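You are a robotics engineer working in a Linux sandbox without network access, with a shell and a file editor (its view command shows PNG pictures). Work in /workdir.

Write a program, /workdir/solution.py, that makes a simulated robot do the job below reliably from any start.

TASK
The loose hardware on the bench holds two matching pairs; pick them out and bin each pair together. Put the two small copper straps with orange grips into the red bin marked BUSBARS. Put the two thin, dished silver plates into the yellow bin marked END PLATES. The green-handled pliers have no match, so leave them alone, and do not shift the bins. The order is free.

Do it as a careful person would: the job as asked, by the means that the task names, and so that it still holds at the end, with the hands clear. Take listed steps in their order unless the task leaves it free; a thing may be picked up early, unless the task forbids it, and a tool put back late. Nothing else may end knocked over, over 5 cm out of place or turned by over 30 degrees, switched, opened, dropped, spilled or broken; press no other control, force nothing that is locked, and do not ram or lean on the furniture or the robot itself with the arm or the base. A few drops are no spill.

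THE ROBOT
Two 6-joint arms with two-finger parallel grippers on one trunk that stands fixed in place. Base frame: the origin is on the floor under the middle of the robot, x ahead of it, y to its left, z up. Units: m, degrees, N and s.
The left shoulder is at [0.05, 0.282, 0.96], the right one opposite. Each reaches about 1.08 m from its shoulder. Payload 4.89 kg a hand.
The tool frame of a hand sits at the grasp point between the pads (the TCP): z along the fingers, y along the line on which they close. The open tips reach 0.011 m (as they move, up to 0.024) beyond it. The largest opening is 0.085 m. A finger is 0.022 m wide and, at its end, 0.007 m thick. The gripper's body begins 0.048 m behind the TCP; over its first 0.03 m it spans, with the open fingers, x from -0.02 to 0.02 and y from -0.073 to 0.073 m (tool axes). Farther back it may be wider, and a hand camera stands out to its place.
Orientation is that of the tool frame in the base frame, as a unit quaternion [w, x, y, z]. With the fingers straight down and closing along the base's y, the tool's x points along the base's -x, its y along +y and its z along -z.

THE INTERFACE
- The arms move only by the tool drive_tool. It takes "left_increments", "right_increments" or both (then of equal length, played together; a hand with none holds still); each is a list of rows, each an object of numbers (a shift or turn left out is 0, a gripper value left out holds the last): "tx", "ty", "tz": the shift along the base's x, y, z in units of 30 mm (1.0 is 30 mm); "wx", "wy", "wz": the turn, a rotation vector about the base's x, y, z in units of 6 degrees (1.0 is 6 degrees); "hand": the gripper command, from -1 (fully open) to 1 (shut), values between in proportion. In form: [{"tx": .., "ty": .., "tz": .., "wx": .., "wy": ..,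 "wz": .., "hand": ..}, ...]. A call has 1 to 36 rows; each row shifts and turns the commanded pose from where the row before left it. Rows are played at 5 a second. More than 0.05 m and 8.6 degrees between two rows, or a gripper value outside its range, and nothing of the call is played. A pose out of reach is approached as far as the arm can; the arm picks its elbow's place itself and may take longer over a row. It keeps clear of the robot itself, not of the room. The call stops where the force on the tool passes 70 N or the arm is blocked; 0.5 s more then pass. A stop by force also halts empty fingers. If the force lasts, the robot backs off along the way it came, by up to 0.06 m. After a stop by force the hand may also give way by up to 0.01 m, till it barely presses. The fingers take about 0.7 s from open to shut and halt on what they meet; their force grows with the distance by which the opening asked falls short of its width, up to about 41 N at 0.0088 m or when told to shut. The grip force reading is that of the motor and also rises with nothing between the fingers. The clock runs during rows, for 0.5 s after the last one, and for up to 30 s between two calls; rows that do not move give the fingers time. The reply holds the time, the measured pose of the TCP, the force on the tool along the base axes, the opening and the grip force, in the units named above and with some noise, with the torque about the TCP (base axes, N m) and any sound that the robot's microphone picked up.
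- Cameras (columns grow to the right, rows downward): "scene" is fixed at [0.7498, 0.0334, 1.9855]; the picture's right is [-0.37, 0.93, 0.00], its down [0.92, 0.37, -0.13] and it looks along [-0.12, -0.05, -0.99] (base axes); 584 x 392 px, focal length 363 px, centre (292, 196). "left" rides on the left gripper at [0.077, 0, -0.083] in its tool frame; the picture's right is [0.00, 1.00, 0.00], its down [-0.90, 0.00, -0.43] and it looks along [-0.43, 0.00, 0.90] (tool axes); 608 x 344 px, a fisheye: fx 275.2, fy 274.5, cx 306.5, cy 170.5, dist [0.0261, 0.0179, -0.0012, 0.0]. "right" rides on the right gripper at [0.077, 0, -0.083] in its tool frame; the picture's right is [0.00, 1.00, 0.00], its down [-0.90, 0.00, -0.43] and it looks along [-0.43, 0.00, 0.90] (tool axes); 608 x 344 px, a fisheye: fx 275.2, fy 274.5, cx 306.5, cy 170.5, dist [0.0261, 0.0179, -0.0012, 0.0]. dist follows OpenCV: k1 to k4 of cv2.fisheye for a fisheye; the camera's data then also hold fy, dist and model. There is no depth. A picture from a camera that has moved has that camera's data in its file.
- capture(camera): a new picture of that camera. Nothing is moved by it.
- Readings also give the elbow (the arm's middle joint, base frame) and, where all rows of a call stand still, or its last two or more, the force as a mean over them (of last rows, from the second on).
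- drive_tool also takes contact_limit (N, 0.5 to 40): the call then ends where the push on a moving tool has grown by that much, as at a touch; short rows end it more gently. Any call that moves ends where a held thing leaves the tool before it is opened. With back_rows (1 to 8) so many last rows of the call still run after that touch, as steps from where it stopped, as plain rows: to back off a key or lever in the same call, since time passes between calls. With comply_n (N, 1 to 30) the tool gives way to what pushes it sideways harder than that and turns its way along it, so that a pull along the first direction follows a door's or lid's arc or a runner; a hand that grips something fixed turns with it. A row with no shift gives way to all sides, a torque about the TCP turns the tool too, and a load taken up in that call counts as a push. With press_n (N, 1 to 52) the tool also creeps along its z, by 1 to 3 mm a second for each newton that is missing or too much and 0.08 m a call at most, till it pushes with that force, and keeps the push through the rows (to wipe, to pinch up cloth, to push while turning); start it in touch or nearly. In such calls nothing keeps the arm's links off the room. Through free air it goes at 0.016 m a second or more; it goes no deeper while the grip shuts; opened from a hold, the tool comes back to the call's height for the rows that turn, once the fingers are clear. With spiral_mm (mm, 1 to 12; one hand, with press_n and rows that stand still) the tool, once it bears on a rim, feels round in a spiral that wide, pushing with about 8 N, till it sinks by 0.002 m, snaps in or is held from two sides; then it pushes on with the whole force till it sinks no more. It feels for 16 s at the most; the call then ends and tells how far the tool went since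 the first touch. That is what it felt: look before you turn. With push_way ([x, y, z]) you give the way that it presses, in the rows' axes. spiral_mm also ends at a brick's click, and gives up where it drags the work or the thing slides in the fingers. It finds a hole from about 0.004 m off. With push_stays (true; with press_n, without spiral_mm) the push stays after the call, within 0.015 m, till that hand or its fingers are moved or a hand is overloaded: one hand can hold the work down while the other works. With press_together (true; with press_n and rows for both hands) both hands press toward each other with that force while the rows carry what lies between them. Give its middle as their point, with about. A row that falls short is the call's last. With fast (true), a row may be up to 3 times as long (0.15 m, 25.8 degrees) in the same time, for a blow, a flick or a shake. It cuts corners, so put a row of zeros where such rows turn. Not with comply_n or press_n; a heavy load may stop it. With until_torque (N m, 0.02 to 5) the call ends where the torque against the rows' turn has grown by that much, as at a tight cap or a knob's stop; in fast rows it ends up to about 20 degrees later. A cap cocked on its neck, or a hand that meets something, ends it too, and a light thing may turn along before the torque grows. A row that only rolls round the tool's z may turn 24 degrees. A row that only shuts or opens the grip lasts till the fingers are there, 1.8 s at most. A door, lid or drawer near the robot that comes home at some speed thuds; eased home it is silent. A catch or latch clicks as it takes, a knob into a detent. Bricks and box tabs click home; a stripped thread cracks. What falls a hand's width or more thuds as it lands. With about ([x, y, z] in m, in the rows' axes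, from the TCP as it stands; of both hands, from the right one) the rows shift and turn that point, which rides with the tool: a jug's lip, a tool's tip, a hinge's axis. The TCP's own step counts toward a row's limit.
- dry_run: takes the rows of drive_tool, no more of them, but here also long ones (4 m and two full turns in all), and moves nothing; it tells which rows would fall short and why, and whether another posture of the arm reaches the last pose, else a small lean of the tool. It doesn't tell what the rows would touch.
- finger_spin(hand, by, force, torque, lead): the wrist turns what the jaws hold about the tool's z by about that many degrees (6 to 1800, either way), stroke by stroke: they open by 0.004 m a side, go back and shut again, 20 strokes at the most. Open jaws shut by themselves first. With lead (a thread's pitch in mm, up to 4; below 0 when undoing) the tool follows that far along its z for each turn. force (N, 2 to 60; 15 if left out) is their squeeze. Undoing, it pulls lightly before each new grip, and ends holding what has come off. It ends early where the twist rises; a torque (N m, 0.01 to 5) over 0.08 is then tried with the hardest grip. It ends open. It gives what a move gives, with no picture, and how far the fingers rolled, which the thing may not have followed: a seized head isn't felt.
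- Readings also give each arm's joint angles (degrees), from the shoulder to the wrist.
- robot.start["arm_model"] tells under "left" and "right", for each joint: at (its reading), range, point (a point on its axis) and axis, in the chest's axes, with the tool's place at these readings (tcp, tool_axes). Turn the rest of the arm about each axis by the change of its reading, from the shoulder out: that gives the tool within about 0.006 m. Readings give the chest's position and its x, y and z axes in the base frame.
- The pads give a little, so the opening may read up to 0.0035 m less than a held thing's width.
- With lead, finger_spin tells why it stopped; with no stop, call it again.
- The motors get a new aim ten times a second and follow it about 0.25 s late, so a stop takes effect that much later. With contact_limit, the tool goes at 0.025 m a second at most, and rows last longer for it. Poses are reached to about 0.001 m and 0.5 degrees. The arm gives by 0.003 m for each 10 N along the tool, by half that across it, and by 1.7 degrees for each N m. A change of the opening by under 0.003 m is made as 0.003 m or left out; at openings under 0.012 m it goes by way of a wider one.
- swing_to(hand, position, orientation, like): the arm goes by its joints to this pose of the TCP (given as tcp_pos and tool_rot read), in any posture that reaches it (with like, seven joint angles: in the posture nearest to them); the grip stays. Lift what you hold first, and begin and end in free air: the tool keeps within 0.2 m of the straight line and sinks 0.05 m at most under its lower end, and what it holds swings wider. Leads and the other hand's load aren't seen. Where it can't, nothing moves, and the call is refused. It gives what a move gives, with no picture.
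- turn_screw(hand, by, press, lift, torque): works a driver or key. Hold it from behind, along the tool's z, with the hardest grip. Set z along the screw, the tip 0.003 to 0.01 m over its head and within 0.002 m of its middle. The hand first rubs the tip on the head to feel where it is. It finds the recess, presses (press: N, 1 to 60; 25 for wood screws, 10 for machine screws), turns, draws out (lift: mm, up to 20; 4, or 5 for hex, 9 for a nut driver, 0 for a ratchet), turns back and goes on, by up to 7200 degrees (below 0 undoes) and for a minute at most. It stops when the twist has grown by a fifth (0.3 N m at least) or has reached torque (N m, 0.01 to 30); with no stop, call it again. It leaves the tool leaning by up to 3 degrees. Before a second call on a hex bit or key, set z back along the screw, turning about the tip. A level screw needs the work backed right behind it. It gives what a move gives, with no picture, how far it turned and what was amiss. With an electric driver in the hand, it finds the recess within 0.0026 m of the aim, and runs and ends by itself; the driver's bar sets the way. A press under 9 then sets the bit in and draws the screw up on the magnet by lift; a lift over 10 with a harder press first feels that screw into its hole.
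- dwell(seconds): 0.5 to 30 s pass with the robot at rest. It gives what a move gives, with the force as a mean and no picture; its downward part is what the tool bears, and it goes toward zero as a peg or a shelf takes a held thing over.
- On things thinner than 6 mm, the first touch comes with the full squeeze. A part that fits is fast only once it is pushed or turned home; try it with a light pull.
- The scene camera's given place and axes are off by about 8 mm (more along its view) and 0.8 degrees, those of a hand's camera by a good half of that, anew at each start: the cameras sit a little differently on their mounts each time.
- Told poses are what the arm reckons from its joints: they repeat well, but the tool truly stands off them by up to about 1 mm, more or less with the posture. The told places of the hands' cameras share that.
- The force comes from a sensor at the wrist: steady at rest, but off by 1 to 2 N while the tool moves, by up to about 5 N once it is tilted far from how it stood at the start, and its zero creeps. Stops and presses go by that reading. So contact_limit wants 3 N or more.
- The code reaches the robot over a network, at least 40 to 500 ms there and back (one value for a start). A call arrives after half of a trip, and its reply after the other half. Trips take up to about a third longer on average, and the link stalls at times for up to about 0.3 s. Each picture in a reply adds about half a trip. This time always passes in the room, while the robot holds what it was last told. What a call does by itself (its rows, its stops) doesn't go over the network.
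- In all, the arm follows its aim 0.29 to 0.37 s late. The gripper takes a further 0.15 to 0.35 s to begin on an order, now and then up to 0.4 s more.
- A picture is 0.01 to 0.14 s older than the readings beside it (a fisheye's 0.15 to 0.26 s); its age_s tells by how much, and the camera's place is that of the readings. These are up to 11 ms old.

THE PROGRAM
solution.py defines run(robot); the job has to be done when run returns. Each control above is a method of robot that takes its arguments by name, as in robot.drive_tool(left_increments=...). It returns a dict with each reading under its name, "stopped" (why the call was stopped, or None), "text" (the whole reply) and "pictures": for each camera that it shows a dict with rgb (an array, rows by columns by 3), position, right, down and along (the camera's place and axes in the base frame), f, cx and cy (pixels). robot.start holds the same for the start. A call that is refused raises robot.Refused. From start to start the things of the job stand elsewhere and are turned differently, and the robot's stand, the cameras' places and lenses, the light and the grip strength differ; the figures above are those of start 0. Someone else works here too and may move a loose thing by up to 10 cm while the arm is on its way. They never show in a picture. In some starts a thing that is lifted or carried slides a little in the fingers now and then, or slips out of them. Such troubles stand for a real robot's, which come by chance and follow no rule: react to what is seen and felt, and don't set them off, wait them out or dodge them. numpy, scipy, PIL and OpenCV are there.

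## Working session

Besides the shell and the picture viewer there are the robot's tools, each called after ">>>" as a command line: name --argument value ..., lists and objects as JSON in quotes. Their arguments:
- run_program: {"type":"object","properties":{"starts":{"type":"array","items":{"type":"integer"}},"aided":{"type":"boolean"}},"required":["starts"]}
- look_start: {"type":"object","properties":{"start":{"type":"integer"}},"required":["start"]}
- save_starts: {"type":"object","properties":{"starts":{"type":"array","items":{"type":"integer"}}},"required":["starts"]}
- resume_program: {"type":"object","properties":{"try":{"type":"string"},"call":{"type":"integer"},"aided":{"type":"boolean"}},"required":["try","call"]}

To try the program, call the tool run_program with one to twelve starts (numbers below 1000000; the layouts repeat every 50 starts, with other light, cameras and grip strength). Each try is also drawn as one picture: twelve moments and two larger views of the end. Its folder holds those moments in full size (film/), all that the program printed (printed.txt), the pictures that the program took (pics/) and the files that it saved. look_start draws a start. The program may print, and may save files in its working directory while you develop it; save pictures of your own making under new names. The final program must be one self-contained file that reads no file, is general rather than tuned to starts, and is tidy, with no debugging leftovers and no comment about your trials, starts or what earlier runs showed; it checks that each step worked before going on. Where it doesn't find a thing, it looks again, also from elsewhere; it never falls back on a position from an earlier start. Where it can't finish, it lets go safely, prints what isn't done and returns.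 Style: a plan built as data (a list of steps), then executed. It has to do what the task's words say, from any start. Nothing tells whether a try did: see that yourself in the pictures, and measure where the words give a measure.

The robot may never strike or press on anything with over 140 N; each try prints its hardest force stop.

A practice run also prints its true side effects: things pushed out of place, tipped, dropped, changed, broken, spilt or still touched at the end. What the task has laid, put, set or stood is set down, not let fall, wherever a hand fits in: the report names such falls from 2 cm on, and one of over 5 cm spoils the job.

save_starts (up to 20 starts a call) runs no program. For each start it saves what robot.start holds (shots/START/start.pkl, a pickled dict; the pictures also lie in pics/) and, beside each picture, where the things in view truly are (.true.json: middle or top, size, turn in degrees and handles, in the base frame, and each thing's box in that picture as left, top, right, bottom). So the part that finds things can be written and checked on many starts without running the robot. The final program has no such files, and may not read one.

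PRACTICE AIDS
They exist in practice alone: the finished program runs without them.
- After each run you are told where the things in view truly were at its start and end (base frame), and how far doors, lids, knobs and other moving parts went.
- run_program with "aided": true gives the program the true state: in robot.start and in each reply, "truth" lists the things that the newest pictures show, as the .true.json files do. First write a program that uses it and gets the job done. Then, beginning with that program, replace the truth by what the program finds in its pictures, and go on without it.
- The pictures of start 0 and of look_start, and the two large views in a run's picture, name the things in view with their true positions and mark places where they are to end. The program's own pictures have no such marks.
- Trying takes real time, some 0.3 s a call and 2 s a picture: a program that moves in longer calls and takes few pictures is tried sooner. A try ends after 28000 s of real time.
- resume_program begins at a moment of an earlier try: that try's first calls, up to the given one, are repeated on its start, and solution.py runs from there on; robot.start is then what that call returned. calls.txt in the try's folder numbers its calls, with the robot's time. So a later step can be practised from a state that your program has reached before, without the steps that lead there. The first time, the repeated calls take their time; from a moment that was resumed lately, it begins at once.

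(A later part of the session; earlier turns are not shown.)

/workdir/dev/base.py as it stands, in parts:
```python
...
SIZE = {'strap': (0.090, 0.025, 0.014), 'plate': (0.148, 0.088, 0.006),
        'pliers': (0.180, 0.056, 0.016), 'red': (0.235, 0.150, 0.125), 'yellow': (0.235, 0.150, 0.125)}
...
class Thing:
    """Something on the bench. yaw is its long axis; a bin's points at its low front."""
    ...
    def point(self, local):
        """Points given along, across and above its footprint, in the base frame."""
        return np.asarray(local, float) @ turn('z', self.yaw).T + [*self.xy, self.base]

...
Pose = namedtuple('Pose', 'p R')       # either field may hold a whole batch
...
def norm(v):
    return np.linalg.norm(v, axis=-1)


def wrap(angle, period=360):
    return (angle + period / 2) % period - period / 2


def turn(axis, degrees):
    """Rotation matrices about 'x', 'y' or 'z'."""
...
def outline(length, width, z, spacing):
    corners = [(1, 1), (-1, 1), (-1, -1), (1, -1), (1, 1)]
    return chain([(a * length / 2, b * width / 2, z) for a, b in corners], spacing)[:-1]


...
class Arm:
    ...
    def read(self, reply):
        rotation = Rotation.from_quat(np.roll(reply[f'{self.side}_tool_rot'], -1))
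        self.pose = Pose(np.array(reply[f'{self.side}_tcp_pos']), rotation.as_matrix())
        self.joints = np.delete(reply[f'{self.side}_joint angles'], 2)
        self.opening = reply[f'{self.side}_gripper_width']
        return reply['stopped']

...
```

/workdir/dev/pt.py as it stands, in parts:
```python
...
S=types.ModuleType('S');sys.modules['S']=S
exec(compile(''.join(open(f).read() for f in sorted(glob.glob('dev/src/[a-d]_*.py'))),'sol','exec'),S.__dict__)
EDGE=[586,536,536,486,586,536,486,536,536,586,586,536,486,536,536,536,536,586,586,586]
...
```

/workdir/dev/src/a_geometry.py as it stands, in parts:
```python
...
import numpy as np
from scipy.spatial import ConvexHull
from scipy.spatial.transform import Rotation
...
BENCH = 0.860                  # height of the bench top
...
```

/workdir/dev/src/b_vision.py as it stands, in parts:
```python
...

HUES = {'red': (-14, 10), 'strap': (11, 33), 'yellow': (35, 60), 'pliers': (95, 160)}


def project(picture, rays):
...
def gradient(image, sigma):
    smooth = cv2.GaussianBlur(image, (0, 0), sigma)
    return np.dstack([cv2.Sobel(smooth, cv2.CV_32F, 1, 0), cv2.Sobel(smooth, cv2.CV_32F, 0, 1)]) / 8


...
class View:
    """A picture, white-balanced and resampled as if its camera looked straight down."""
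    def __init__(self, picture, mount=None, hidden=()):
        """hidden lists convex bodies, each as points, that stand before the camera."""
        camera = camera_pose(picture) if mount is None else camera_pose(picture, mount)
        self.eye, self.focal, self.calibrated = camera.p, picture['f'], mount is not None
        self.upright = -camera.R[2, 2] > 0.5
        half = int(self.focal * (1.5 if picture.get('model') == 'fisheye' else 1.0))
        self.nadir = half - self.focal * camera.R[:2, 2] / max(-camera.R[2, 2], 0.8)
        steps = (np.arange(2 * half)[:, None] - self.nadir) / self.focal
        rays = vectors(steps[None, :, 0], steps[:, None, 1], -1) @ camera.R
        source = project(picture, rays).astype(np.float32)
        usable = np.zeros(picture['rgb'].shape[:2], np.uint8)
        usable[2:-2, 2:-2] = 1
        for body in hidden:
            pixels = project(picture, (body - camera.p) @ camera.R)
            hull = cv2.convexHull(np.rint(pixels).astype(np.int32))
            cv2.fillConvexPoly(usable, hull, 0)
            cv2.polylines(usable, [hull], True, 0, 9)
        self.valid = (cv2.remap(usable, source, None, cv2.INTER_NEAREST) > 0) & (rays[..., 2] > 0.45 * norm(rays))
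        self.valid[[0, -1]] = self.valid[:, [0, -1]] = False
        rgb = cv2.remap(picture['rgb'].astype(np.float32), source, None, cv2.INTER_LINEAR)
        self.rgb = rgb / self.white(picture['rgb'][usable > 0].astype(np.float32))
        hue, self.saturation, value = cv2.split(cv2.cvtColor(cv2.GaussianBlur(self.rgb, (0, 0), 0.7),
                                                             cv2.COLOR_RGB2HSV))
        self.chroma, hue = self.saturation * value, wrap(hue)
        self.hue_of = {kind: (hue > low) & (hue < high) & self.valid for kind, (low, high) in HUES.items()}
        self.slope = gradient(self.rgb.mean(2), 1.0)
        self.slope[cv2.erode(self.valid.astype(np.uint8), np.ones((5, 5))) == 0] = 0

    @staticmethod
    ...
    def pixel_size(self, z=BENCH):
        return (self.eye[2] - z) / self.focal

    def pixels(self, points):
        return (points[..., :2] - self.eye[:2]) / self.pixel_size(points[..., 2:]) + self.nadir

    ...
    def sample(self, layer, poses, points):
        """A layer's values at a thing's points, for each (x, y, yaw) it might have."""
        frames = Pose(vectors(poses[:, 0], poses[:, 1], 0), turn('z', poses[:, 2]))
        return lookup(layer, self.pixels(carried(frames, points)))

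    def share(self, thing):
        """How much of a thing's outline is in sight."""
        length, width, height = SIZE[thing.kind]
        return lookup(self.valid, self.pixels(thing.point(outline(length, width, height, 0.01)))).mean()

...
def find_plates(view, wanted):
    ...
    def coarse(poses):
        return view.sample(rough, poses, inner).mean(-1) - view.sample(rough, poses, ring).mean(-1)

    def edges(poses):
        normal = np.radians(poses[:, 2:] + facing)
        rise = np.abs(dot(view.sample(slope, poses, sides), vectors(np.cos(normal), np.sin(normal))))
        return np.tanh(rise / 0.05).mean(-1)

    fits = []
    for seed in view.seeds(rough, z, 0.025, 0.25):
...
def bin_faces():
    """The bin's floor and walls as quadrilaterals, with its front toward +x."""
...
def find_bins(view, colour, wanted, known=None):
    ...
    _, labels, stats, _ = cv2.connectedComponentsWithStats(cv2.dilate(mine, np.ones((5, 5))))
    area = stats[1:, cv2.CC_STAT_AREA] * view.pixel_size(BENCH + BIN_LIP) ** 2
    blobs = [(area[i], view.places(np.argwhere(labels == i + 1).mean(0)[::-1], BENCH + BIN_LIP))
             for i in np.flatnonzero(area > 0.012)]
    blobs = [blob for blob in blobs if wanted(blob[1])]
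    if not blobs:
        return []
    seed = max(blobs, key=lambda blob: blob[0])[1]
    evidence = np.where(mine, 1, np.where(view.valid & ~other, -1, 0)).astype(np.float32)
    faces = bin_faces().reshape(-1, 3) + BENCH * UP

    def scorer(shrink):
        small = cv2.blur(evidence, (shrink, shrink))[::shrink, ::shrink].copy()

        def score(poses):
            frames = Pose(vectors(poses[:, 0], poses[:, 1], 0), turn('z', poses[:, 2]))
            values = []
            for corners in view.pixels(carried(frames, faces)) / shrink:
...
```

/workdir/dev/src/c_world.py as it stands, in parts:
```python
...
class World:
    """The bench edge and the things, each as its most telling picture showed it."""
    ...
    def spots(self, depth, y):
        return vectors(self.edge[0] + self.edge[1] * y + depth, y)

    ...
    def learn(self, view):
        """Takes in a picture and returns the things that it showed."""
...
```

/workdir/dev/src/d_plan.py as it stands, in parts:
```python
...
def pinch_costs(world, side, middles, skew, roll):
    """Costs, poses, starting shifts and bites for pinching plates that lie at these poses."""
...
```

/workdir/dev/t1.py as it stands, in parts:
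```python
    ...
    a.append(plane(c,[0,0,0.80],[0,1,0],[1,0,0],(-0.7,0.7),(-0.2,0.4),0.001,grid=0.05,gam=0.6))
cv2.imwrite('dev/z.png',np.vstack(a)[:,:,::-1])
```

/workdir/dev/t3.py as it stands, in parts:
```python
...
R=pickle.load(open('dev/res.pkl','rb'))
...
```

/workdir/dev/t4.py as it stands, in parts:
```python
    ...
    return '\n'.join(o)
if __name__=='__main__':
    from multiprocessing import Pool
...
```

```bash
cd /workdir && export OMP_NUM_THREADS=1 && cat > dev/t7.py <<'EOF'
import sys; sys.path.insert(0,'dev')
from pt import *
import itertools
for e in (486,536,586):
    w=S.World();w.edge=(e/1000+0.004,0,0.003)
    ys=np.arange(-0.72,0.721,0.04);yaws=np.arange(-30,31,10)
    print('edge',e);print('          ',' '.join('%4d'%round(y*100) for y in ys))
    for side in S.SIGN:
      for yaw in (-30,-15,0,15,30):
        ends=S.Pose(np.column_stack([w.spots(S.PLATE_KEPT,ys),np.full(len(ys),S.BENCH+0.003)]),S.turn('z',np.full(len(ys),yaw)))
        c=np.min([abs(k)/20+S.pinch_costs(w,side,ends,k,r)[0] for k in (0,-10,10,-20,20,-30,30) for r in (90,-90)],0)
        print('%5s %4d'%(side,yaw),' '.join('%4.1f'%v if np.isfinite(v) else '   .' for v in c))
EOF
python dev/t7.py
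```

```text
edge 486
            -72  -68  -64  -60  -56  -52  -48  -44  -40  -36  -32  -28  -24  -20  -16  -12   -8   -4    0    4    8   12   16   20   24   28   32   36   40   44   48   52   56   60   64   68   72
right  -30    .    .    .    .    .    .    .    .    .    .    .    .    .    .    .    .  7.1  6.8    .  6.7  7.1    .    .    .    .    .    .    .    .    .    .    .    .    .    .    .    .
right  -15    .    .    .    .    .    .    .    .    .    .    .    .    .    .    .    .    .    .  4.1  3.6  3.4  3.5  3.4  3.4    .    .    .    .    .    .    .    .    .    .    .    .    .
right    0    .    .    .    .    .    .    .    .    .    .    .    .    .    .    .    .    .    .    .  2.5  2.0  1.8  1.8  1.8  1.8  2.9    .    .    .    .    .    .    .    .    .    .    .
right   15    .    .    .    .    .    .    .    .    .    .    .    .    .    .    .    .    .    .    .  2.6  1.6  1.1  1.0  1.1  1.0  1.5  1.5  1.5  1.8  1.8  1.8  1.9    .    .    .    .    .
right   30    .    .    .    .    .    .    .    .    .    .    .    .    .    .    .    .    .    .  7.0  5.7  2.5  1.3  0.9  0.8  0.9  0.8  1.0  1.0  1.3  1.3  1.3  1.3  1.8    .    .    .    .
 left  -30    .    .    .    .  1.8  1.3  1.3  1.3  1.3  1.0  1.0  0.8  0.9  0.8  0.9  1.3  2.5  5.7  7.0    .    .    .    .    .    .    .    .    .    .    .    .    .    .    .    .    .    .
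 left  -15    .    .    .    .    .  1.9  1.8  1.8  1.8  1.5  1.5  1.5  1.0  1.1  1.0  1.1  1.6  2.6    .    .    .    .    .    .    .    .    .    .    .    .    .    .    .    .    .    .    .
 left    0    .    .    .    .    .    .    .    .    .    .    .  2.9  1.8  1.8  1.8  1.8  2.0  2.5    .    .    .    .    .    .    .    .    .    .    .    .    .    .    .    .    .    .    .
 left   15    .    .    .    .    .    .    .    .    .    .    .    .    .  3.4  3.4  3.5  3.4  3.6  4.1    .    .    .    .    .    .    .    .    .    .    .    .    .    .    .    .    .    .
 left   30    .    .    .    .    .    .    .    .    .    .    .    .    .    .    .    .  7.1  6.7    .  6.8  7.1    .    .    .    .    .    .    .    .    .    .    .    .    .    .    .    .
edge 536
            -72  -68  -64  -60  -56  -52  -48  -44  -40  -36  -32  -28  -24  -20  -16  -12   -8   -4    0    4    8   12   16   20   24   28   32   36   40   44   48   52   56   60   64   68   72
right  -30    .    .    .    .    .    .    .    .    .    .    .    .    .    .    .  2.6  2.7  2.2  2.4  2.4  2.6  3.0  3.5    .    .    .    .    .    .    .    .    .    .    .    .    .    .
right  -15    .    .    .    .    .    .    .    .    .    .    .    .    .    .    .    .  1.9  1.9  1.5  1.6  1.5  1.5  1.7  1.7  2.0  2.0  2.0  2.0    .    .    .    .    .    .    .    .    .
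right    0    .    .    .    .    .    .    .    .    .    .    .    .    .    .    .    .  3.3  0.8  0.6  0.6  0.6  0.8  0.8  0.8  0.8  0.9  1.0  1.2  1.3  1.8    .    .    .    .    .    .    .
right   15    .    .    .    .    .    .    .    .    .    .    .    .    .    .    .    .    .  2.4  1.4  0.8  0.3  0.2  0.2  0.2  0.2  0.5  0.5  0.5  0.5  1.0  1.2  2.4    .    .    .    .    .
right   30    .    .    .    .    .    .    .    .    .    .    .    .    .    .    .    .    .    .  2.6  2.2  1.5  1.0  0.6  0.5  0.5  0.5  0.5  0.5  0.5  0.5  0.5  1.1    .    .    .    .    .
 left  -30    .    .    .    .    .  1.1  0.5  0.5  0.5  0.5  0.5  0.5  0.5  0.5  0.6  1.0  1.5  2.2  2.6    .    .    .    .    .    .    .    .    .    .    .    .    .    .    .    .    .    .
 left  -15    .    .    .    .    .  2.4  1.2  1.0  0.5  0.5  0.5  0.5  0.2  0.2  0.2  0.2  0.3  0.8  1.4  2.4    .    .    .    .    .    .    .    .    .    .    .    .    .    .    .    .    .
 left    0    .    .    .    .    .    .    .  1.8  1.3  1.2  1.0  0.9  0.8  0.8  0.8  0.8  0.6  0.6  0.6  0.8  3.3    .    .    .    .    .    .    .    .    .    .    .    .    .    .    .    .
 left   15    .    .    .    .    .    .    .    .    .  2.0  2.0  2.0  2.0  1.7  1.7  1.5  1.5  1.6  1.5  1.9  1.9    .    .    .    .    .    .    .    .    .    .    .    .    .    .    .    .
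 left   30    .    .    .    .    .    .    .    .    .    .    .    .    .    .  3.5  3.0  2.6  2.4  2.4  2.2  2.7  2.6    .    .    .    .    .    .    .    .    .    .    .    .    .    .    .
edge 586
            -72  -68  -64  -60  -56  -52  -48  -44  -40  -36  -32  -28  -24  -20  -16  -12   -8   -4    0    4    8   12   16   20   24   28   32   36   40   44   48   52   56   60   64   68   72
right  -30    .    .    .    .    .    .    .    .    .    .    .    .  3.4  2.1  2.4  1.8  2.1  1.9  1.9  2.0  2.3  2.4  2.7  3.1  3.5    .    .    .    .    .    .    .    .    .    .    .    .
right  -15    .    .    .    .    .    .    .    .    .    .    .    .    .    .  1.1  1.2  0.9  0.8  1.1  1.2  1.2  1.2  1.3  1.5  1.7  1.7  1.7  1.7    .    .    .    .    .    .    .    .    .
right    0    .    .    .    .    .    .    .    .    .    .    .    .    .    .  2.4  1.4  0.8  0.3  0.0  0.1  0.2  0.4  0.5  0.5  0.5  0.6  0.7  0.8  1.1  2.0    .    .    .    .    .    .    .
right   15    .    .    .    .    .    .    .    .    .    .    .    .    .    .    .  2.6  2.0  1.4  0.9  0.5  0.2  0.2  0.2  0.2  0.2  0.2  0.2  0.2  0.2  0.9  1.6    .    .    .    .    .    .
right   30    .    .    .    .    .    .  3.7    .    .    .    .    .    .    .    .    .    .  2.6  2.1  1.5  1.0  0.6  0.5  0.5  0.5  0.5  0.5  0.5  0.5  0.5  0.9  1.8    .    .    .    .    .
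 left  -30    .    .    .    .    .  1.8  0.9  0.5  0.5  0.5  0.5  0.5  0.5  0.5  0.5  0.6  1.0  1.5  2.1  2.6    .    .    .    .    .    .    .    .    .    .  3.7    .    .    .    .    .    .
 left  -15    .    .    .    .    .    .  1.6  0.9  0.2  0.2  0.2  0.2  0.2  0.2  0.2  0.2  0.2  0.5  0.9  1.4  2.0  2.6    .    .    .    .    .    .    .    .    .    .    .    .    .    .    .
 left    0    .    .    .    .    .    .    .  2.0  1.1  0.8  0.7  0.6  0.5  0.5  0.5  0.4  0.2  0.1  0.0  0.3  0.8  1.4  2.4    .    .    .    .    .    .    .    .    .    .    .    .    .    .
 left   15    .    .    .    .    .    .    .    .    .  1.7  1.7  1.7  1.7  1.5  1.3  1.2  1.2  1.2  1.1  0.8  0.9  1.2  1.1    .    .    .    .    .    .    .    .    .    .    .    .    .    .
 left   30    .    .    .    .    .    .    .    .    .    .    .    .  3.5  3.1  2.7  2.4  2.3  2.0  1.9  1.9  2.1  1.8  2.4  2.1  3.4    .    .    .    .    .    .    .    .    .    .    .    .
```

```bash
cd /workdir && ls runs/019_start0 runs/019_start0/pics | head -30; cat dev/sheet.py; cat dev/vt.py | head -40
```

```text
runs/019_start0:
calls.txt
film
film.png
pics
printed.txt
solution.py
views.pkl

runs/019_start0/pics:
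000_left.json
000_left.png
000_right.json
000_right.png
000_scene.json
000_scene.png
008_scene.json
008_scene.png
014_right.json
014_right.png
024_left.json
024_left.png
031_left.json
031_left.png
036_left.json
036_left.png
045_left.json
045_left.png
050_left.json
050_left.png
import sys,cv2,numpy as np,glob
out=sys.argv[1];cols=int(sys.argv[2]);sc=float(sys.argv[3]);fs=sys.argv[4:]
ims=[]
for f in fs:
    im=cv2.imread(f); im=cv2.resize(im,None,fx=sc,fy=sc,interpolation=cv2.INTER_CUBIC if sc>1 else cv2.INTER_AREA)
    cv2.putText(im,'/'.join(f.split('/')[-3::2]),(3,14),0,.45,(0,255,255),1);ims.append(im)
H=max(i.shape[0] for i in ims);W=max(i.shape[1] for i in ims)
rows=-(-len(ims)//cols)
S=np.zeros((rows*H,cols*W,3),np.uint8)
for k,i in enumerate(ims): S[k//cols*H:k//cols*H+i.shape[0],k%cols*W:k%cols*W+i.shape[1]]=i
cv2.imwrite(out,S)
import sys,pickle,json,time,types
import numpy as np,cv2
S=types.ModuleType('S');sys.modules['S']=S
exec(open('dev/src/a_geometry.py').read()+open('dev/src/b_vision.py').read(),S.__dict__)
from scipy.spatial.transform import Rotation as Rot
def quat2R(q): return Rot.from_quat([q[1],q[2],q[3],q[0]]).as_matrix()
ALL=list(range(20))+list(range(50,70))+list(range(100,120))
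def start(s): return pickle.load(open(f'shots/{s}/start.pkl','rb'))
def tool(d,side): return S.Pose(np.array(d[side+'_tcp_pos']),quat2R(d[side+'_tool_rot']))
def truth(s):
    out={}
    for r in (s%50,s%50+50,s%50+100):
      for c in ['scene','left','right']:
        for t in json.load(open(f'shots/{r}/pics/000_{c}.true.json'))['things']: out[(t['name'],tuple(t['centre']))]=t
    return conv(list(out.values()))
def conv(ts):
    bins=sorted(t['centre'][1] for t in ts if t['name']=='parts bin');L=[]
    for t in ts:
        k={'copper busbar':'strap','pliers':'pliers','end plate':'plate'}.get(t['name']) or ('red' if t['centre'][1]>np.mean(bins) else 'yellow')
        L.append(S.Thing(k,np.array(t['centre'][:2]),t['yaw']-(90 if t['name']=='parts bin' else 0)))
    return L
def view(d,cam):
    p=d['pictures'][cam]
    if cam=='scene': return S.View(p)
    T=tool(d,cam);m,v=S.fit_mount(p,T);f=S.finger_points(S.OPEN)
    return S.View(p,m,[S.carried(T,g*[1,s,1]) for s in (1,-1) for g in (f[f[:,2]>-0.028],f[f[:,2]<-0.02])]+[S.carried(T,S.grid([-.02,.02],[-.05,0,.05],[-.048,-.07]))])
def draw(v,things,col=(255,0,0),im=None):
    if im is None: im=np.clip(v.rgb*200*(0.4+0.6*v.valid[...,None]),0,255).astype(np.uint8)
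    for t in things:
        l,w,h=S.SIZE[t.kind]
        polys=[S.outline(l,w,h,1)] if t.kind not in('red','yellow') else S.bin_faces()
        for P in polys: cv2.polylines(im,[np.rint(v.pixels(t.point(P))*16).astype(np.int32)],True,col,1,cv2.LINE_AA,4)
    return im
```

```bash
cd /workdir && export OMP_NUM_THREADS=1 && cat > dev/rv.py <<'EOF'
"""replay saved views of runs: python dev/rv.py RUN [i,j,..] -> errors; with indices draws dev/z.png"""
import sys,pickle,json,time,types,glob
import numpy as np,cv2
np.set_printoptions(suppress=True,precision=3,linewidth=200)
S=types.ModuleType('S');sys.modules['S']=S
exec(compile(''.join(open(f).read() for f in sorted(glob.glob('dev/src/[a-d]_*.py'))),'sol','exec'),S.__dict__)
def load(run):
    d=glob.glob(f'runs/{run}*')[0];L=pickle.load(open(d+'/views.pkl','rb'))
    fs=[f for f in sorted(glob.glob(d+'/pics/*.png'),key=lambda f:int(f.split('/')[-1].split('_')[0])) if not f.split('/')[-1].startswith('000')]
    for k,v in enumerate(L):
        v['file']=fs[v['pic']-1 if 'pic' in v else k]
    return L
def view(v):
    p=dict(v['picture']);p['rgb']=cv2.imread(v['file'])[...,::-1].copy()
    return S.View(p,v['mount'],v['hidden'])
def world(v):
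    w=S.World();w.edge=v['edge'];w.things=[S.Thing(*t[:5]) for t in v['things']];w.joint=v.get('joint');return w
def conv(ts):
    L=[]
    for t in ts:
        if 'yaw' not in t: continue
        k={'copper busbar':'strap','pliers':'pliers','end plate':'plate','parts bin':'bin'}.get(t['name'],t['name'])
        L.append((k,np.array(t['centre']),t['yaw']-(90 if k=='bin' else 0),t.get('tilt',0)))
    return L
def draw(v,things,col=(255,0,0),im=None):
    if im is None: im=np.clip(v.rgb*200*(0.4+0.6*v.valid[...,None]),0,255).astype(np.uint8)
    for t in things:
        l,w,h=S.SIZE[t.kind]
        polys=[S.outline(l,w,h,1)] if t.kind not in('red','yellow') else S.bin_faces()
        for P in polys: cv2.polylines(im,[np.rint(v.pixels(t.point(P))*16).astype(np.int32)],True,col,1,cv2.LINE_AA,4)
    return im
def errs(found,T):
    out=[]
    for t in found:
        c=[x for x in T if x[0]==(t.kind if t.kind not in('red','yellow') else 'bin')]
        c=min(c,key=lambda x:S.norm(x[1][:2]-t.xy),default=None)
        if c is not None and S.norm(c[1][:2]-t.xy)<0.08:
            e=(t.xy-c[1][:2])*1000
            out.append('%s(e%.0f,%.0f,%.0f d%.1f)'%(t.kind,*e,S.wrap(t.yaw-c[2],180 if t.kind in S.BIN_FOR else 360),t.doubt*1000))
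        else: out.append('%s(%.3f,%.3f,%.0f FALSE d%.1f)'%(t.kind,*t.xy,t.yaw,t.doubt*1000))
    return ' '.join(out)
def detect(v):
    V=view(v);w=world(v);found=[];m=w.merge
    def spy(view,F,within): found.extend(S.replace(f) for f in F);return m(view,F,within)
    w.merge=spy;t0=time.time();w.learn(V);return V,w,found,time.time()-t0
def job(a):
    k,v=a;V,w,found,dt=detect(v)
    return '%2d [%d] %s %s h%.2f e%.3f/%.3f %s t%.1f'%(k,v['call'],v['stage'],v['cam'],V.eye[2]-S.BENCH,*w.edge[:2],errs(found,conv(v['truth'])),dt)
def sheet(ims,cols=3,size=520):
    ims=[cv2.resize(i,(size,size),interpolation=cv2.INTER_AREA) for i in ims]
    while len(ims)%cols: ims.append(ims[0]*0)
    cv2.imwrite('dev/z.png',np.vstack([np.hstack(ims[i:i+cols]) for i in range(0,len(ims),cols)])[...,::-1])
if __name__=='__main__':
    L=load(sys.argv[1])
    if len(sys.argv)>2 and ':' not in sys.argv[2]:
        ims=[]
        for k in map(int,sys.argv[2].split(',')):
            V,w,found,dt=detect(L[k]);im=draw(V,found)
            im=draw(V,[S.Thing(t[0],t[1][:2],t[2]) for t in conv(L[k]['truth']) if t[0] in('plate','strap')],(0,160,0),im)
            cv2.putText(im,str(k),(10,40),0,1.2,(0,255,255),2);ims.append(im);print(job((k,L[k])),getattr(V,'fits',None))
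        sheet(ims,min(3,len(ims)),520 if len(ims)>2 else 780)
    else:
        from multiprocessing import Pool
        sl=slice(*[int(x) if x else None for x in sys.argv[2].split(':')]) if len(sys.argv)>2 else slice(None)
        with Pool(2) as p:
            for r in p.imap(job,list(enumerate(L))[sl]): print(r)
EOF
python dev/rv.py 019 0:27
```

```text
 0 [7] survey scene h1.13 e0.581/0.007 red(e-10,-9,0 d17.9) yellow(e-12,-7,0 d18.0) strap(e-11,-6,2 d18.0) strap(e-8,-7,-2 d18.2) plate(e-10,-6,-1 d17.8) plate(e-11,-5,-0 d18.4) pliers(0.716,0.433,0 FALSE d18.6) t1.0
 1 [12] inspect right h0.42 e0.581/0.007 red(e4,-2,0 d3.9) yellow(e1,-1,0 d3.9) strap(e6,0,-12 d5.1) plate(e4,7,1 d5.1) t0.5
 2 [20] inspect left h0.22 e0.591/0.000 strap(e-1,2,1 d5.2) pliers(e1,9,0 d2.4) t0.3
 3 [25] pick left h0.24 e0.592/0.000 strap(e2,-0,1 d2.4) plate(e3,-8,-0 d3.7) t0.2
 4 [29] pick left h0.14 e0.592/0.000 strap(e1,-0,1 d2.1) t0.2
 5 [36] pick left h0.24 e0.592/0.000 strap(e2,-0,0 d2.4) t0.2
 6 [40] pick left h0.14 e0.592/0.000 strap(e1,0,0 d3.1) t0.2
 7 [47] set_down left h0.33 e0.592/0.000 red(e1,-2,0 d5.1) strap(e3,-0,-6 d4.4) pliers(e7,4,-6 d6.8) t0.5
 8 [58] inspect left h0.34 e0.592/0.000 red(e2,-1,0 d3.7) strap(e2,0,-0 d3.1) strap(e5,2,12 d5.4) pliers(e4,6,-1 d5.1) t0.4
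 9 [63] pick left h0.31 e0.592/0.000 strap(e0,-4,1 d4.5) strap(e-1,-2,-1 d2.9) pliers(e-1,7,1 d3.2) t0.4
10 [67] pick left h0.13 e0.592/0.000 strap(e-1,-2,1 d3.2) pliers(e-0,8,0 d6.3) t0.2
11 [74] set_down left h0.32 e0.592/0.000 red(e3,-2,0 d6.6) yellow(e-4,-2,0 d9.8) strap(e-5,-3,8 d8.6) t0.4
12 [88] inspect right h0.25 e0.592/0.000 strap(e4,1,1 d2.7) strap(e-3,1,-4 d4.9) pliers(e5,6,-1 d26.6) t0.5
13 [96] slide left h0.31 e0.590/0.003 plate(e-1,3,-0 d3.0) t0.2
14 [101] slide left h0.24 e0.591/-0.007 plate(e-0,1,-0 d2.6) t0.3
15 [105] slide left h0.14 e0.591/-0.001  t0.1
16 [113] slide left h0.24 e0.590/0.001 plate(e-1,1,-0 d2.6) t0.2
17 [122] pinch right h0.13 e0.590/0.001  t0.2
18 [131] lay right h0.39 e0.593/0.038 yellow(e-1,-2,0 d4.1) t0.2
19 [153] check right h0.35 e0.592/0.003 red(e2,-1,-2 d8.2) yellow(e0,-2,0 d3.4) strap(e4,-0,-1 d5.4) strap(e5,-0,-3 d5.1) t0.3
20 [158] slide right h0.50 e0.592/0.003 yellow(e24,-3,0 d10.1) strap(e2,-2,-4 d11.5) plate(e-1,-1,-1 d4.5) pliers(0.722,0.434,-1 FALSE d9.3) t0.6
21 [163] slide right h0.24 e0.592/0.003 plate(e0,-1,-0 d2.6) t0.3
22 [167] slide right h0.13 e0.592/0.003  t0.1
23 [175] slide right h0.24 e0.592/0.000  t0.2
24 [180] inspect right h0.25 e0.592/0.000  t0.2
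25 [185] inspect right h0.52 e0.592/0.000 red(e4,0,0 d5.9) yellow(e-2,0,-0 d9.9) strap(e7,2,-4 d6.3) t0.2
26 [193] inspect left h0.48 e0.591/-0.004 red(e-2,-5,2 d5.4) yellow(e-2,-3,0 d9.5) strap(e2,-1,-3 d5.8) pliers(0.723,0.427,1 FALSE d15.3) t0.5
```

```bash
cd /workdir && export OMP_NUM_THREADS=1 && python dev/rv.py 019 15,22,17,19,20,18
```

```text
15 [105] slide left h0.14 e0.591/-0.001  t0.1 []
22 [167] slide right h0.13 e0.592/0.003  t0.1 []
17 [122] pinch right h0.13 e0.590/0.001  t0.2 [(array([ 0.605,  0.045, 99.5  ]), np.float64(0.4119675064052214), np.float32(0.21264437), np.float64(0.1993231379951109))]
19 [153] check right h0.35 e0.592/0.003 red(e2,-1,-2 d8.2) yellow(e0,-2,0 d3.4) strap(e4,-0,-1 d5.4) strap(e5,-0,-3 d5.1) t0.3 []
20 [158] slide right h0.50 e0.592/0.003 yellow(e24,-3,0 d10.1) strap(e2,-2,-4 d11.5) plate(e-1,-1,-1 d4.5) pliers(0.722,0.434,-1 FALSE d9.3) t0.6 [(array([ 0.753, -0.322, 76.   ]), np.float64(1.2974638321846594), np.float32(0.65179074), np.float64(0.6456730940788854)), (array([ 0.874, -0.776, 89.75 ]), np.float64(0.5371108408728028), np.float32(0.37091324), np.float64(0.1661976035395051)), (array([ 0.883, -0.708, 90.   ]), np.float64(0.5593399059225695), np.float32(0.38344294), np.float64(0.17589696759478027)), (array([  0.737,   0.43 , 167.75 ]), np.float64(0.4055034024997539), np.float32(0.2514962), np.float64(0.15400720670660206)), (array([ 0.58 ,  0.503, 63.   ]), np.float64(0.37759423980765067), np.float32(0.23950535), np.float64(0.13808888921789847))]
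18 [131] lay right h0.39 e0.593/0.038 yellow(e-1,-2,0 d4.1) t0.2 [(array([  0.738,  -0.275, 159.375]), np.float64(0.44319205882937673), np.float32(0.32575825), np.float64(0.11743381026179556))]
```

View /workdir/dev/z.png

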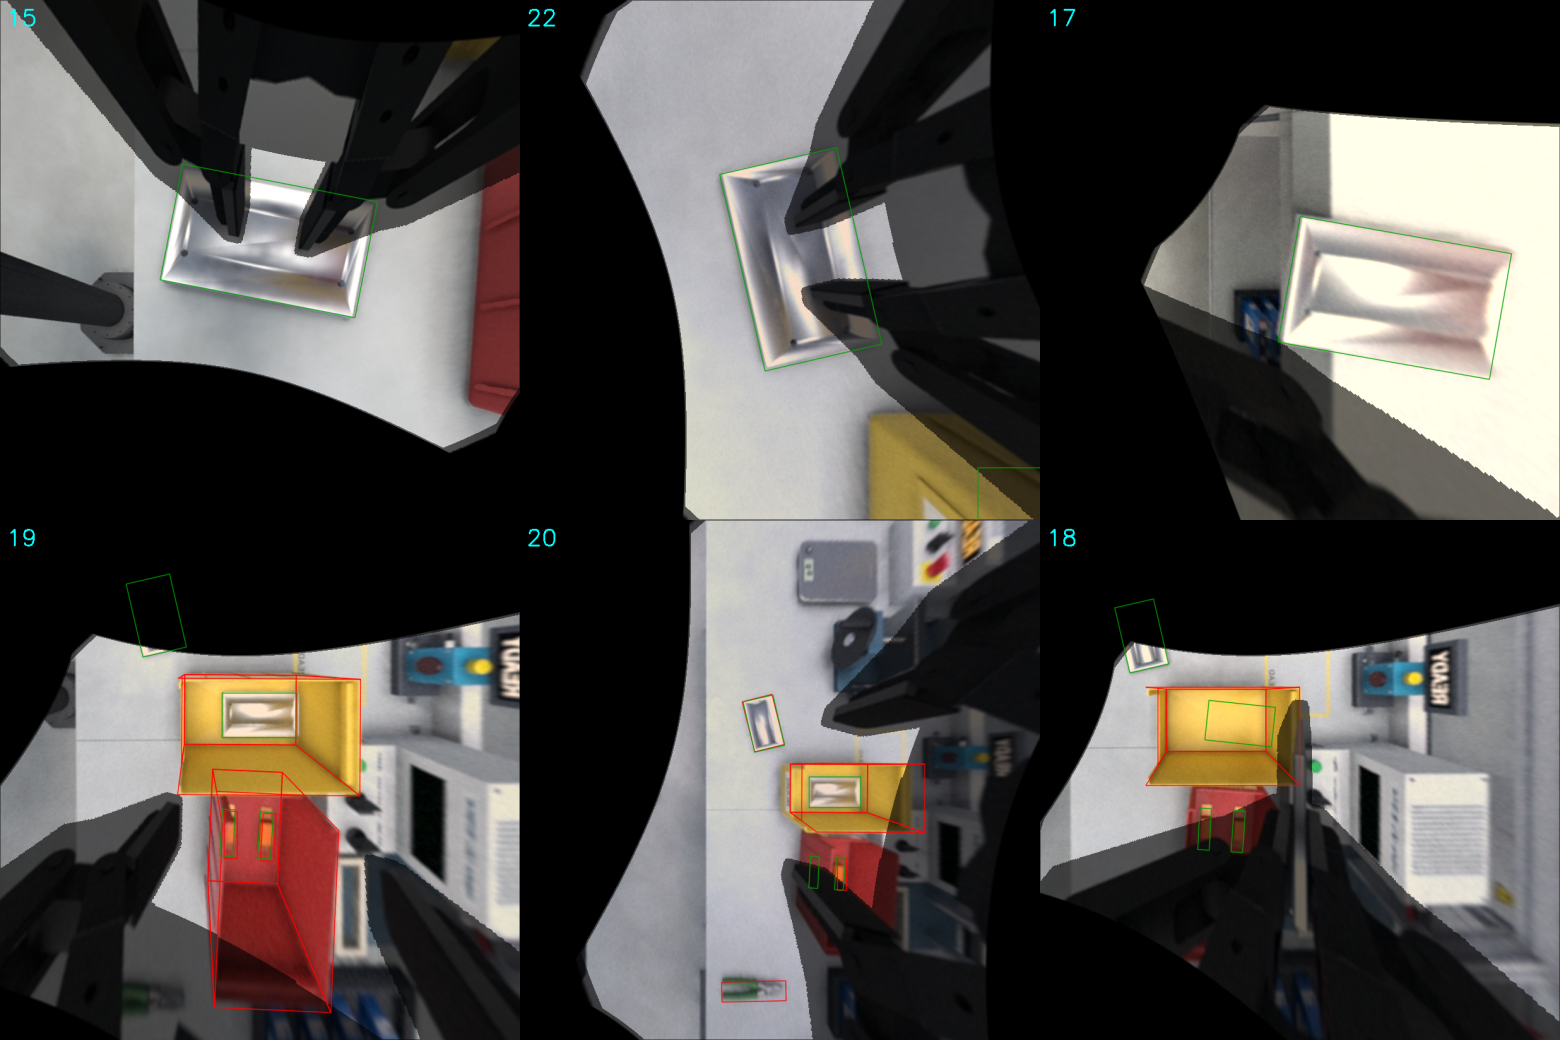

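```bash
cd /workdir && export OMP_NUM_THREADS=1 && cp -r dev/src dev/src_v1 && python - <<'EOF'
import re
p='dev/src/b_vision.py';s=open(p).read()
s=s.replace("""        self.eye, self.focal, self.calibrated = camera.p, picture['f'], mount is not None
        self.upright = -camera.R[2, 2] > 0.5
        half = int(self.focal * (1.5 if picture.get('model') == 'fisheye' else 1.0))
""","""        self.eye, self.calibrated, self.upright = camera.p, mount is not None, -camera.R[2, 2] > 0.5
        self.focal = min(picture['f'], max(self.eye[2] - BENCH, 0.05) / FINEST)
        half = int(self.focal * (1.5 if picture.get('model') == 'fisheye' else 1.0))
""")
s=s.replace("""'pliers': (95, 160)}
""","""'pliers': (95, 160)}
FINEST = 0.001                 # close pictures are coarsened to this much bench a pixel
""")
s=s.replace("""    def share(self, thing):""","""    def average(self, values, poses, points):
        \"\"\"Mean of sampled values over the points in sight; a third of them may be hidden.\"\"\"
        seen = self.sample(self.inner, poses, points)
        return np.sum(values * seen, -1) / np.maximum(seen.sum(-1), 2 / 3 * len(points))

    def share(self, thing):""")
s=s.replace("""        self.slope = gradient(self.rgb.mean(2), 1.0)
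        self.slope[cv2.erode(self.valid.astype(np.uint8), np.ones((5, 5))) == 0] = 0
""","""        self.inner = cv2.erode(self.valid.astype(np.uint8), np.ones((5, 5))) > 0
        self.slope = gradient(self.rgb.mean(2), 1.0) * self.inner[..., None]
""")
s=s.replace("""        return view.sample(rough, poses, inner).mean(-1) - view.sample(rough, poses, ring).mean(-1)
""","""        streaks, around = (view.average(view.sample(rough, poses, points), poses, points) for points in (inner, ring))
        return streaks - around
""")
s=s.replace("""        return np.tanh(rise / 0.05).mean(-1)

    fits""","""        return view.average(np.tanh(rise / 0.05), poses, sides)

    fits""")
s=s.replace("""    evidence = np.where(mine, 1, np.where(view.valid & ~other, -1, 0)).astype(np.float32)
""","""    closed = cv2.morphologyEx(mine, cv2.MORPH_CLOSE, np.ones((int(0.015 / view.pixel_size()) | 1,) * 2))
    evidence = np.where(mine, 1, np.where(view.valid & ~other & ~binary_fill_holes(closed), -1, 0)).astype(np.float32)
""")
open(p,'w').write(s)
p='dev/src/a_geometry.py';s=open(p).read()
s=s.replace("from scipy.spatial import ConvexHull","from scipy.ndimage import binary_fill_holes\nfrom scipy.spatial import ConvexHull")
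open(p,'w').write(s)
EOF
python dev/rv.py 019 0:27; python dev/rv.py 019 15,22,17,16,14,21 | cut -c1-400; cat dev/t2.py dev/t3.py | head -70
```

```text
 0 [7] survey scene h1.13 e0.581/0.007 red(e-10,-9,0 d17.9) yellow(e-12,-7,0 d18.0) strap(e-11,-6,2 d18.0) strap(e-8,-7,-2 d18.2) plate(e-10,-6,-1 d17.8) plate(e-11,-5,-0 d18.4) plate(0.881,0.780,77 FALSE d38.5) pliers(0.716,0.433,0 FALSE d18.6) t1.2
 1 [12] inspect right h0.42 e0.581/0.007 red(e4,-2,0 d3.9) yellow(e1,-1,0 d3.9) strap(e6,0,-12 d5.1) plate(e3,2,-0 d7.6) plate(e2,-1,-0 d5.7) t0.5
 2 [20] inspect left h0.22 e0.591/0.000 strap(e-1,2,1 d5.2) pliers(e2,9,0 d2.4) t0.2
 3 [25] pick left h0.24 e0.593/0.000 strap(e2,-1,-2 d2.4) plate(e3,-8,-0 d3.6) t0.2
 4 [29] pick left h0.14 e0.594/0.006 strap(e1,-0,1 d2.1) t0.1
 5 [36] pick left h0.24 e0.594/0.005 strap(e2,-0,0 d2.4) plate(e-5,1,1 d6.0) plate(e26,25,-89 d9.7) t0.3
 6 [40] pick left h0.14 e0.592/0.000 strap(e1,0,1 d3.1) plate(e-6,1,2 d6.1) t0.1
 7 [47] set_down left h0.33 e0.592/0.000 red(e1,-2,0 d5.1) strap(e3,-0,-6 d4.4) pliers(e7,4,-6 d6.8) t0.5
 8 [58] inspect left h0.34 e0.592/0.000 red(e2,-1,0 d3.7) strap(e2,0,-0 d3.1) strap(e5,2,12 d5.4) pliers(e4,6,-1 d5.1) t0.4
 9 [63] pick left h0.31 e0.592/0.000 strap(e0,-4,1 d4.5) strap(e-1,-2,-1 d2.9) pliers(e-1,7,1 d3.2) t0.5
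10 [67] pick left h0.13 e0.592/0.000 strap(e-1,-2,1 d3.2) pliers(e-1,8,0 d6.3) t0.3
11 [74] set_down left h0.32 e0.592/0.000 red(e3,-2,0 d6.6) yellow(e-4,-2,0 d9.7) strap(e-5,-3,8 d8.6) t0.4
12 [88] inspect right h0.25 e0.592/0.000 strap(e4,0,1 d2.7) strap(e-3,2,-5 d4.9) plate(e9,1,-1 d7.2) pliers(e5,7,0 d24.2) t0.7
13 [96] slide left h0.31 e0.590/0.003 plate(e-1,3,-0 d3.0) t0.2
14 [101] slide left h0.24 e0.590/0.000 plate(e-1,1,-0 d2.6) t0.3
15 [105] slide left h0.14 e0.591/0.000 plate(e-1,3,-0 d3.0) t0.2
16 [113] slide left h0.24 e0.590/0.008 plate(e-0,1,-0 d2.6) t0.3
17 [122] pinch right h0.13 e0.590/0.001  t0.1
18 [131] lay right h0.39 e0.593/0.038 yellow(e-1,-2,0 d4.1) t0.2
19 [153] check right h0.35 e0.592/0.003 red(e2,-1,-2 d8.2) yellow(e0,-2,0 d3.4) strap(e4,-0,-1 d5.4) strap(e5,-0,-3 d5.1) t0.3
20 [158] slide right h0.50 e0.592/0.003 yellow(e1,-3,1 d7.8) strap(e2,-2,-4 d11.5) plate(e-1,-1,-1 d4.5) pliers(0.722,0.434,-1 FALSE d9.3) t0.6
21 [163] slide right h0.24 e0.592/0.003 plate(e0,-1,-0 d2.6) t0.2
22 [167] slide right h0.13 e0.592/0.003 plate(e-2,-1,0 d2.9) t0.1
23 [175] slide right h0.24 e0.591/0.000  t0.1
24 [180] inspect right h0.25 e0.591/0.006  t0.2
25 [185] inspect right h0.52 e0.592/0.000 red(e4,0,0 d5.9) yellow(e-2,0,-0 d9.9) strap(e7,2,-4 d6.3) t0.2
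26 [193] inspect left h0.48 e0.591/-0.004 red(e-2,-5,2 d5.4) yellow(e-2,-3,0 d9.5) strap(e2,-1,-3 d5.8) pliers(0.723,0.427,1 FALSE d15.3) t0.6
15 [105] slide left h0.14 e0.591/0.000 plate(e-1,3,-0 d3.0) t0.2 [(array([ 0.694,  0.089, 10.875]), np.float64(1.3289066012229487), np.float64(0.5409814520196601), np.float64(0.7879251492032887))]
22 [167] slide right h0.13 e0.592/0.003 plate(e-2,-1,0 d2.9) t0.1 [(array([ 0.752, -0.322, 77.   ]), np.float64(1.2113611133933775), np.float64(0.4902709520780123), np.float64(0.7210901613153653))]
17 [122] pinch right h0.13 e0.590/0.001  t0.1 [(array([ 0.599,  0.074, 99.375]), np.float64(0.7847500021609786), np.float64(0.47429494193771427), np.float64(0.31045506022326436))]
16 [113] slide left h0.24 e0.590/0.008 plate(e-0,1,-0 d2.6) t0.2 [(array([0.629, 0.063, 9.625]), np.float64(1.4691694129314876), np.float64(0.5290524678570884), np.float64(0.9401169450743992))]
14 [101] slide left h0.24 e0.590/0.000 plate(e-1,1,-0 d2.6) t0.3 [(array([ 0.694,  0.087, 10.875]), np.float64(1.4953969743983757), np.float64(0.5400085664930798), np.float64(0.9553884079052958))]
21 [163] slide right h0.24 e0.592/0.003 plate(e0,-1,-0 d2.6) t0.3 [(array([ 0.754, -0.322, 76.5  ]), np.float64(1.345565776770676), np.float64(0.4863374372323354), np.float64(0.8592283395383404))]
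import sys; sys.path.insert(0,'dev')
from vt import *
from multiprocessing import Pool
cv2.setNumThreads(1)
def job(s):
    d=start(s);T=truth(s);out=[]
    for cam in ['scene','left','right']:
        t0=time.time();v=view(d,cam);tm=[time.time()-t0]
        e=S.find_edge(v);tm.append(time.time()-t0)
        ex=e[0] if e else 0.55
        lane=lambda xy: ex-0.03<xy[0]<ex+0.36 and abs(xy[1])<0.8
        D=S.find_straps(v,lane);tm.append(time.time()-t0)
        D+=S.find_plates(v,lane);tm.append(time.time()-t0)
        D+=S.find_pliers(v,lane);tm.append(time.time()-t0)
        bf={}
        for c in('red','yellow'):
            b=S.find_bin(v,c,lambda xy:ex<xy[0]<ex+0.6 and abs(xy[1])<0.7)
            if b: D.append(b);bf[c]=v.binfit
        tm.append(time.time()-t0)
        out.append(dict(s=s,cam=cam,e=e,ef=getattr(v,'edgefit',0),D=[(t.kind,t.xy,t.yaw,t.doubt,v.share(t)) for t in D],T=[(t.kind,t.xy,t.yaw,v.doubt(t.xy),v.share(t)) for t in T],fits=v.fits,tm=tm,bf=bf))
        im=draw(v,D);
        if e: cv2.polylines(im,[np.rint(v.pixels(np.array([[e[0]+e[1]*y,y,S.BENCH] for y in(-1,1)]))).astype(np.int32)],False,(0,0,255),1)
        cv2.imwrite(f'dev/out/{s}_{cam}.png',np.ascontiguousarray(im.transpose(1,0,2)[::-1,::-1,::-1]))
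    return out
if __name__=='__main__':
    L=eval(sys.argv[1]) if len(sys.argv)>1 else ALL
    with Pool(2) as p: R=sum(p.map(job,L),[])
    pickle.dump(R,open('dev/res.pkl','wb'))
import sys; sys.path.insert(0,'dev')
from vt import *
np.set_printoptions(suppress=True,precision=2,linewidth=200)
R=pickle.load(open('dev/res.pkl','rb'))
print('times',np.diff(np.c_[np.zeros(len(R)),[r['tm'] for r in R]]).mean(0))
E={}
for r in R:
    g='scene' if r['cam']=='scene' else 'hand'
    for k,xy,yaw,db,sh in r['T']:
        c=[d for d in r['D'] if d[0]==k and np.linalg.norm(d[1]-xy)<0.05]
        if not c:
            if sh>0.9: print('MISS',r['s'],r['cam'],k,xy,'doubt %.4f share %.2f'%(db,sh),[np.array(f[1:]) for f in r['fits'] if np.linalg.norm(f[0][:2]-xy)<0.05] if k=='plate' else '')
            continue
        d=c[0];da=S.wrap(d[2]-yaw,180 if k in('strap','plate') else 360)
        if d[4]>(0.9 if k in('strap','plate','pliers') else 0.7):
            E.setdefault((g,k),[]).append(np.r_[(d[1]-xy)*1000,da,np.linalg.norm(d[1]-xy)/d[3]])
            if abs(da)>6 or np.linalg.norm(d[1]-xy)>2.2*d[3]: print('BAD',r['s'],r['cam'],k,(d[1]-xy)*1000,'da %.1f doubt %.4f share %.2f'%(da,d[3],d[4]))
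    for d in r['D']:
        if not any(t[0]==d[0] and np.linalg.norm(d[1]-t[1])<0.05 for t in r['T']) and not(d[0]=='pliers' and not any(t[0]=='pliers' for t in r['T'])) and d[4]>0.6:
            print('FALSE',r['s'],r['cam'],d[0],d[1],'doubt %.4f share %.2f'%d[3:],[np.array(f[1:]) for f in r['fits'] if np.linalg.norm(f[0][:2]-d[1])<0.01] if d[0]=='plate' else '')
for k in sorted(E): a=np.array(E[k]);print(k,len(a),'mean',a.mean(0),'std',a.std(0),'max',np.abs(a).max(0))
for l in range(20):
    q=[r for r in R if r['s']%50==l]
    if q: print(l,' '.join('%s%.0f/%.0f/%.1f'%(r['cam'][0],r['e'][0]*1000,r['e'][1]*1000,r['ef']) if r['e'] else r['cam'][0]+'None%.2f'%r['ef'] for r in q))
```

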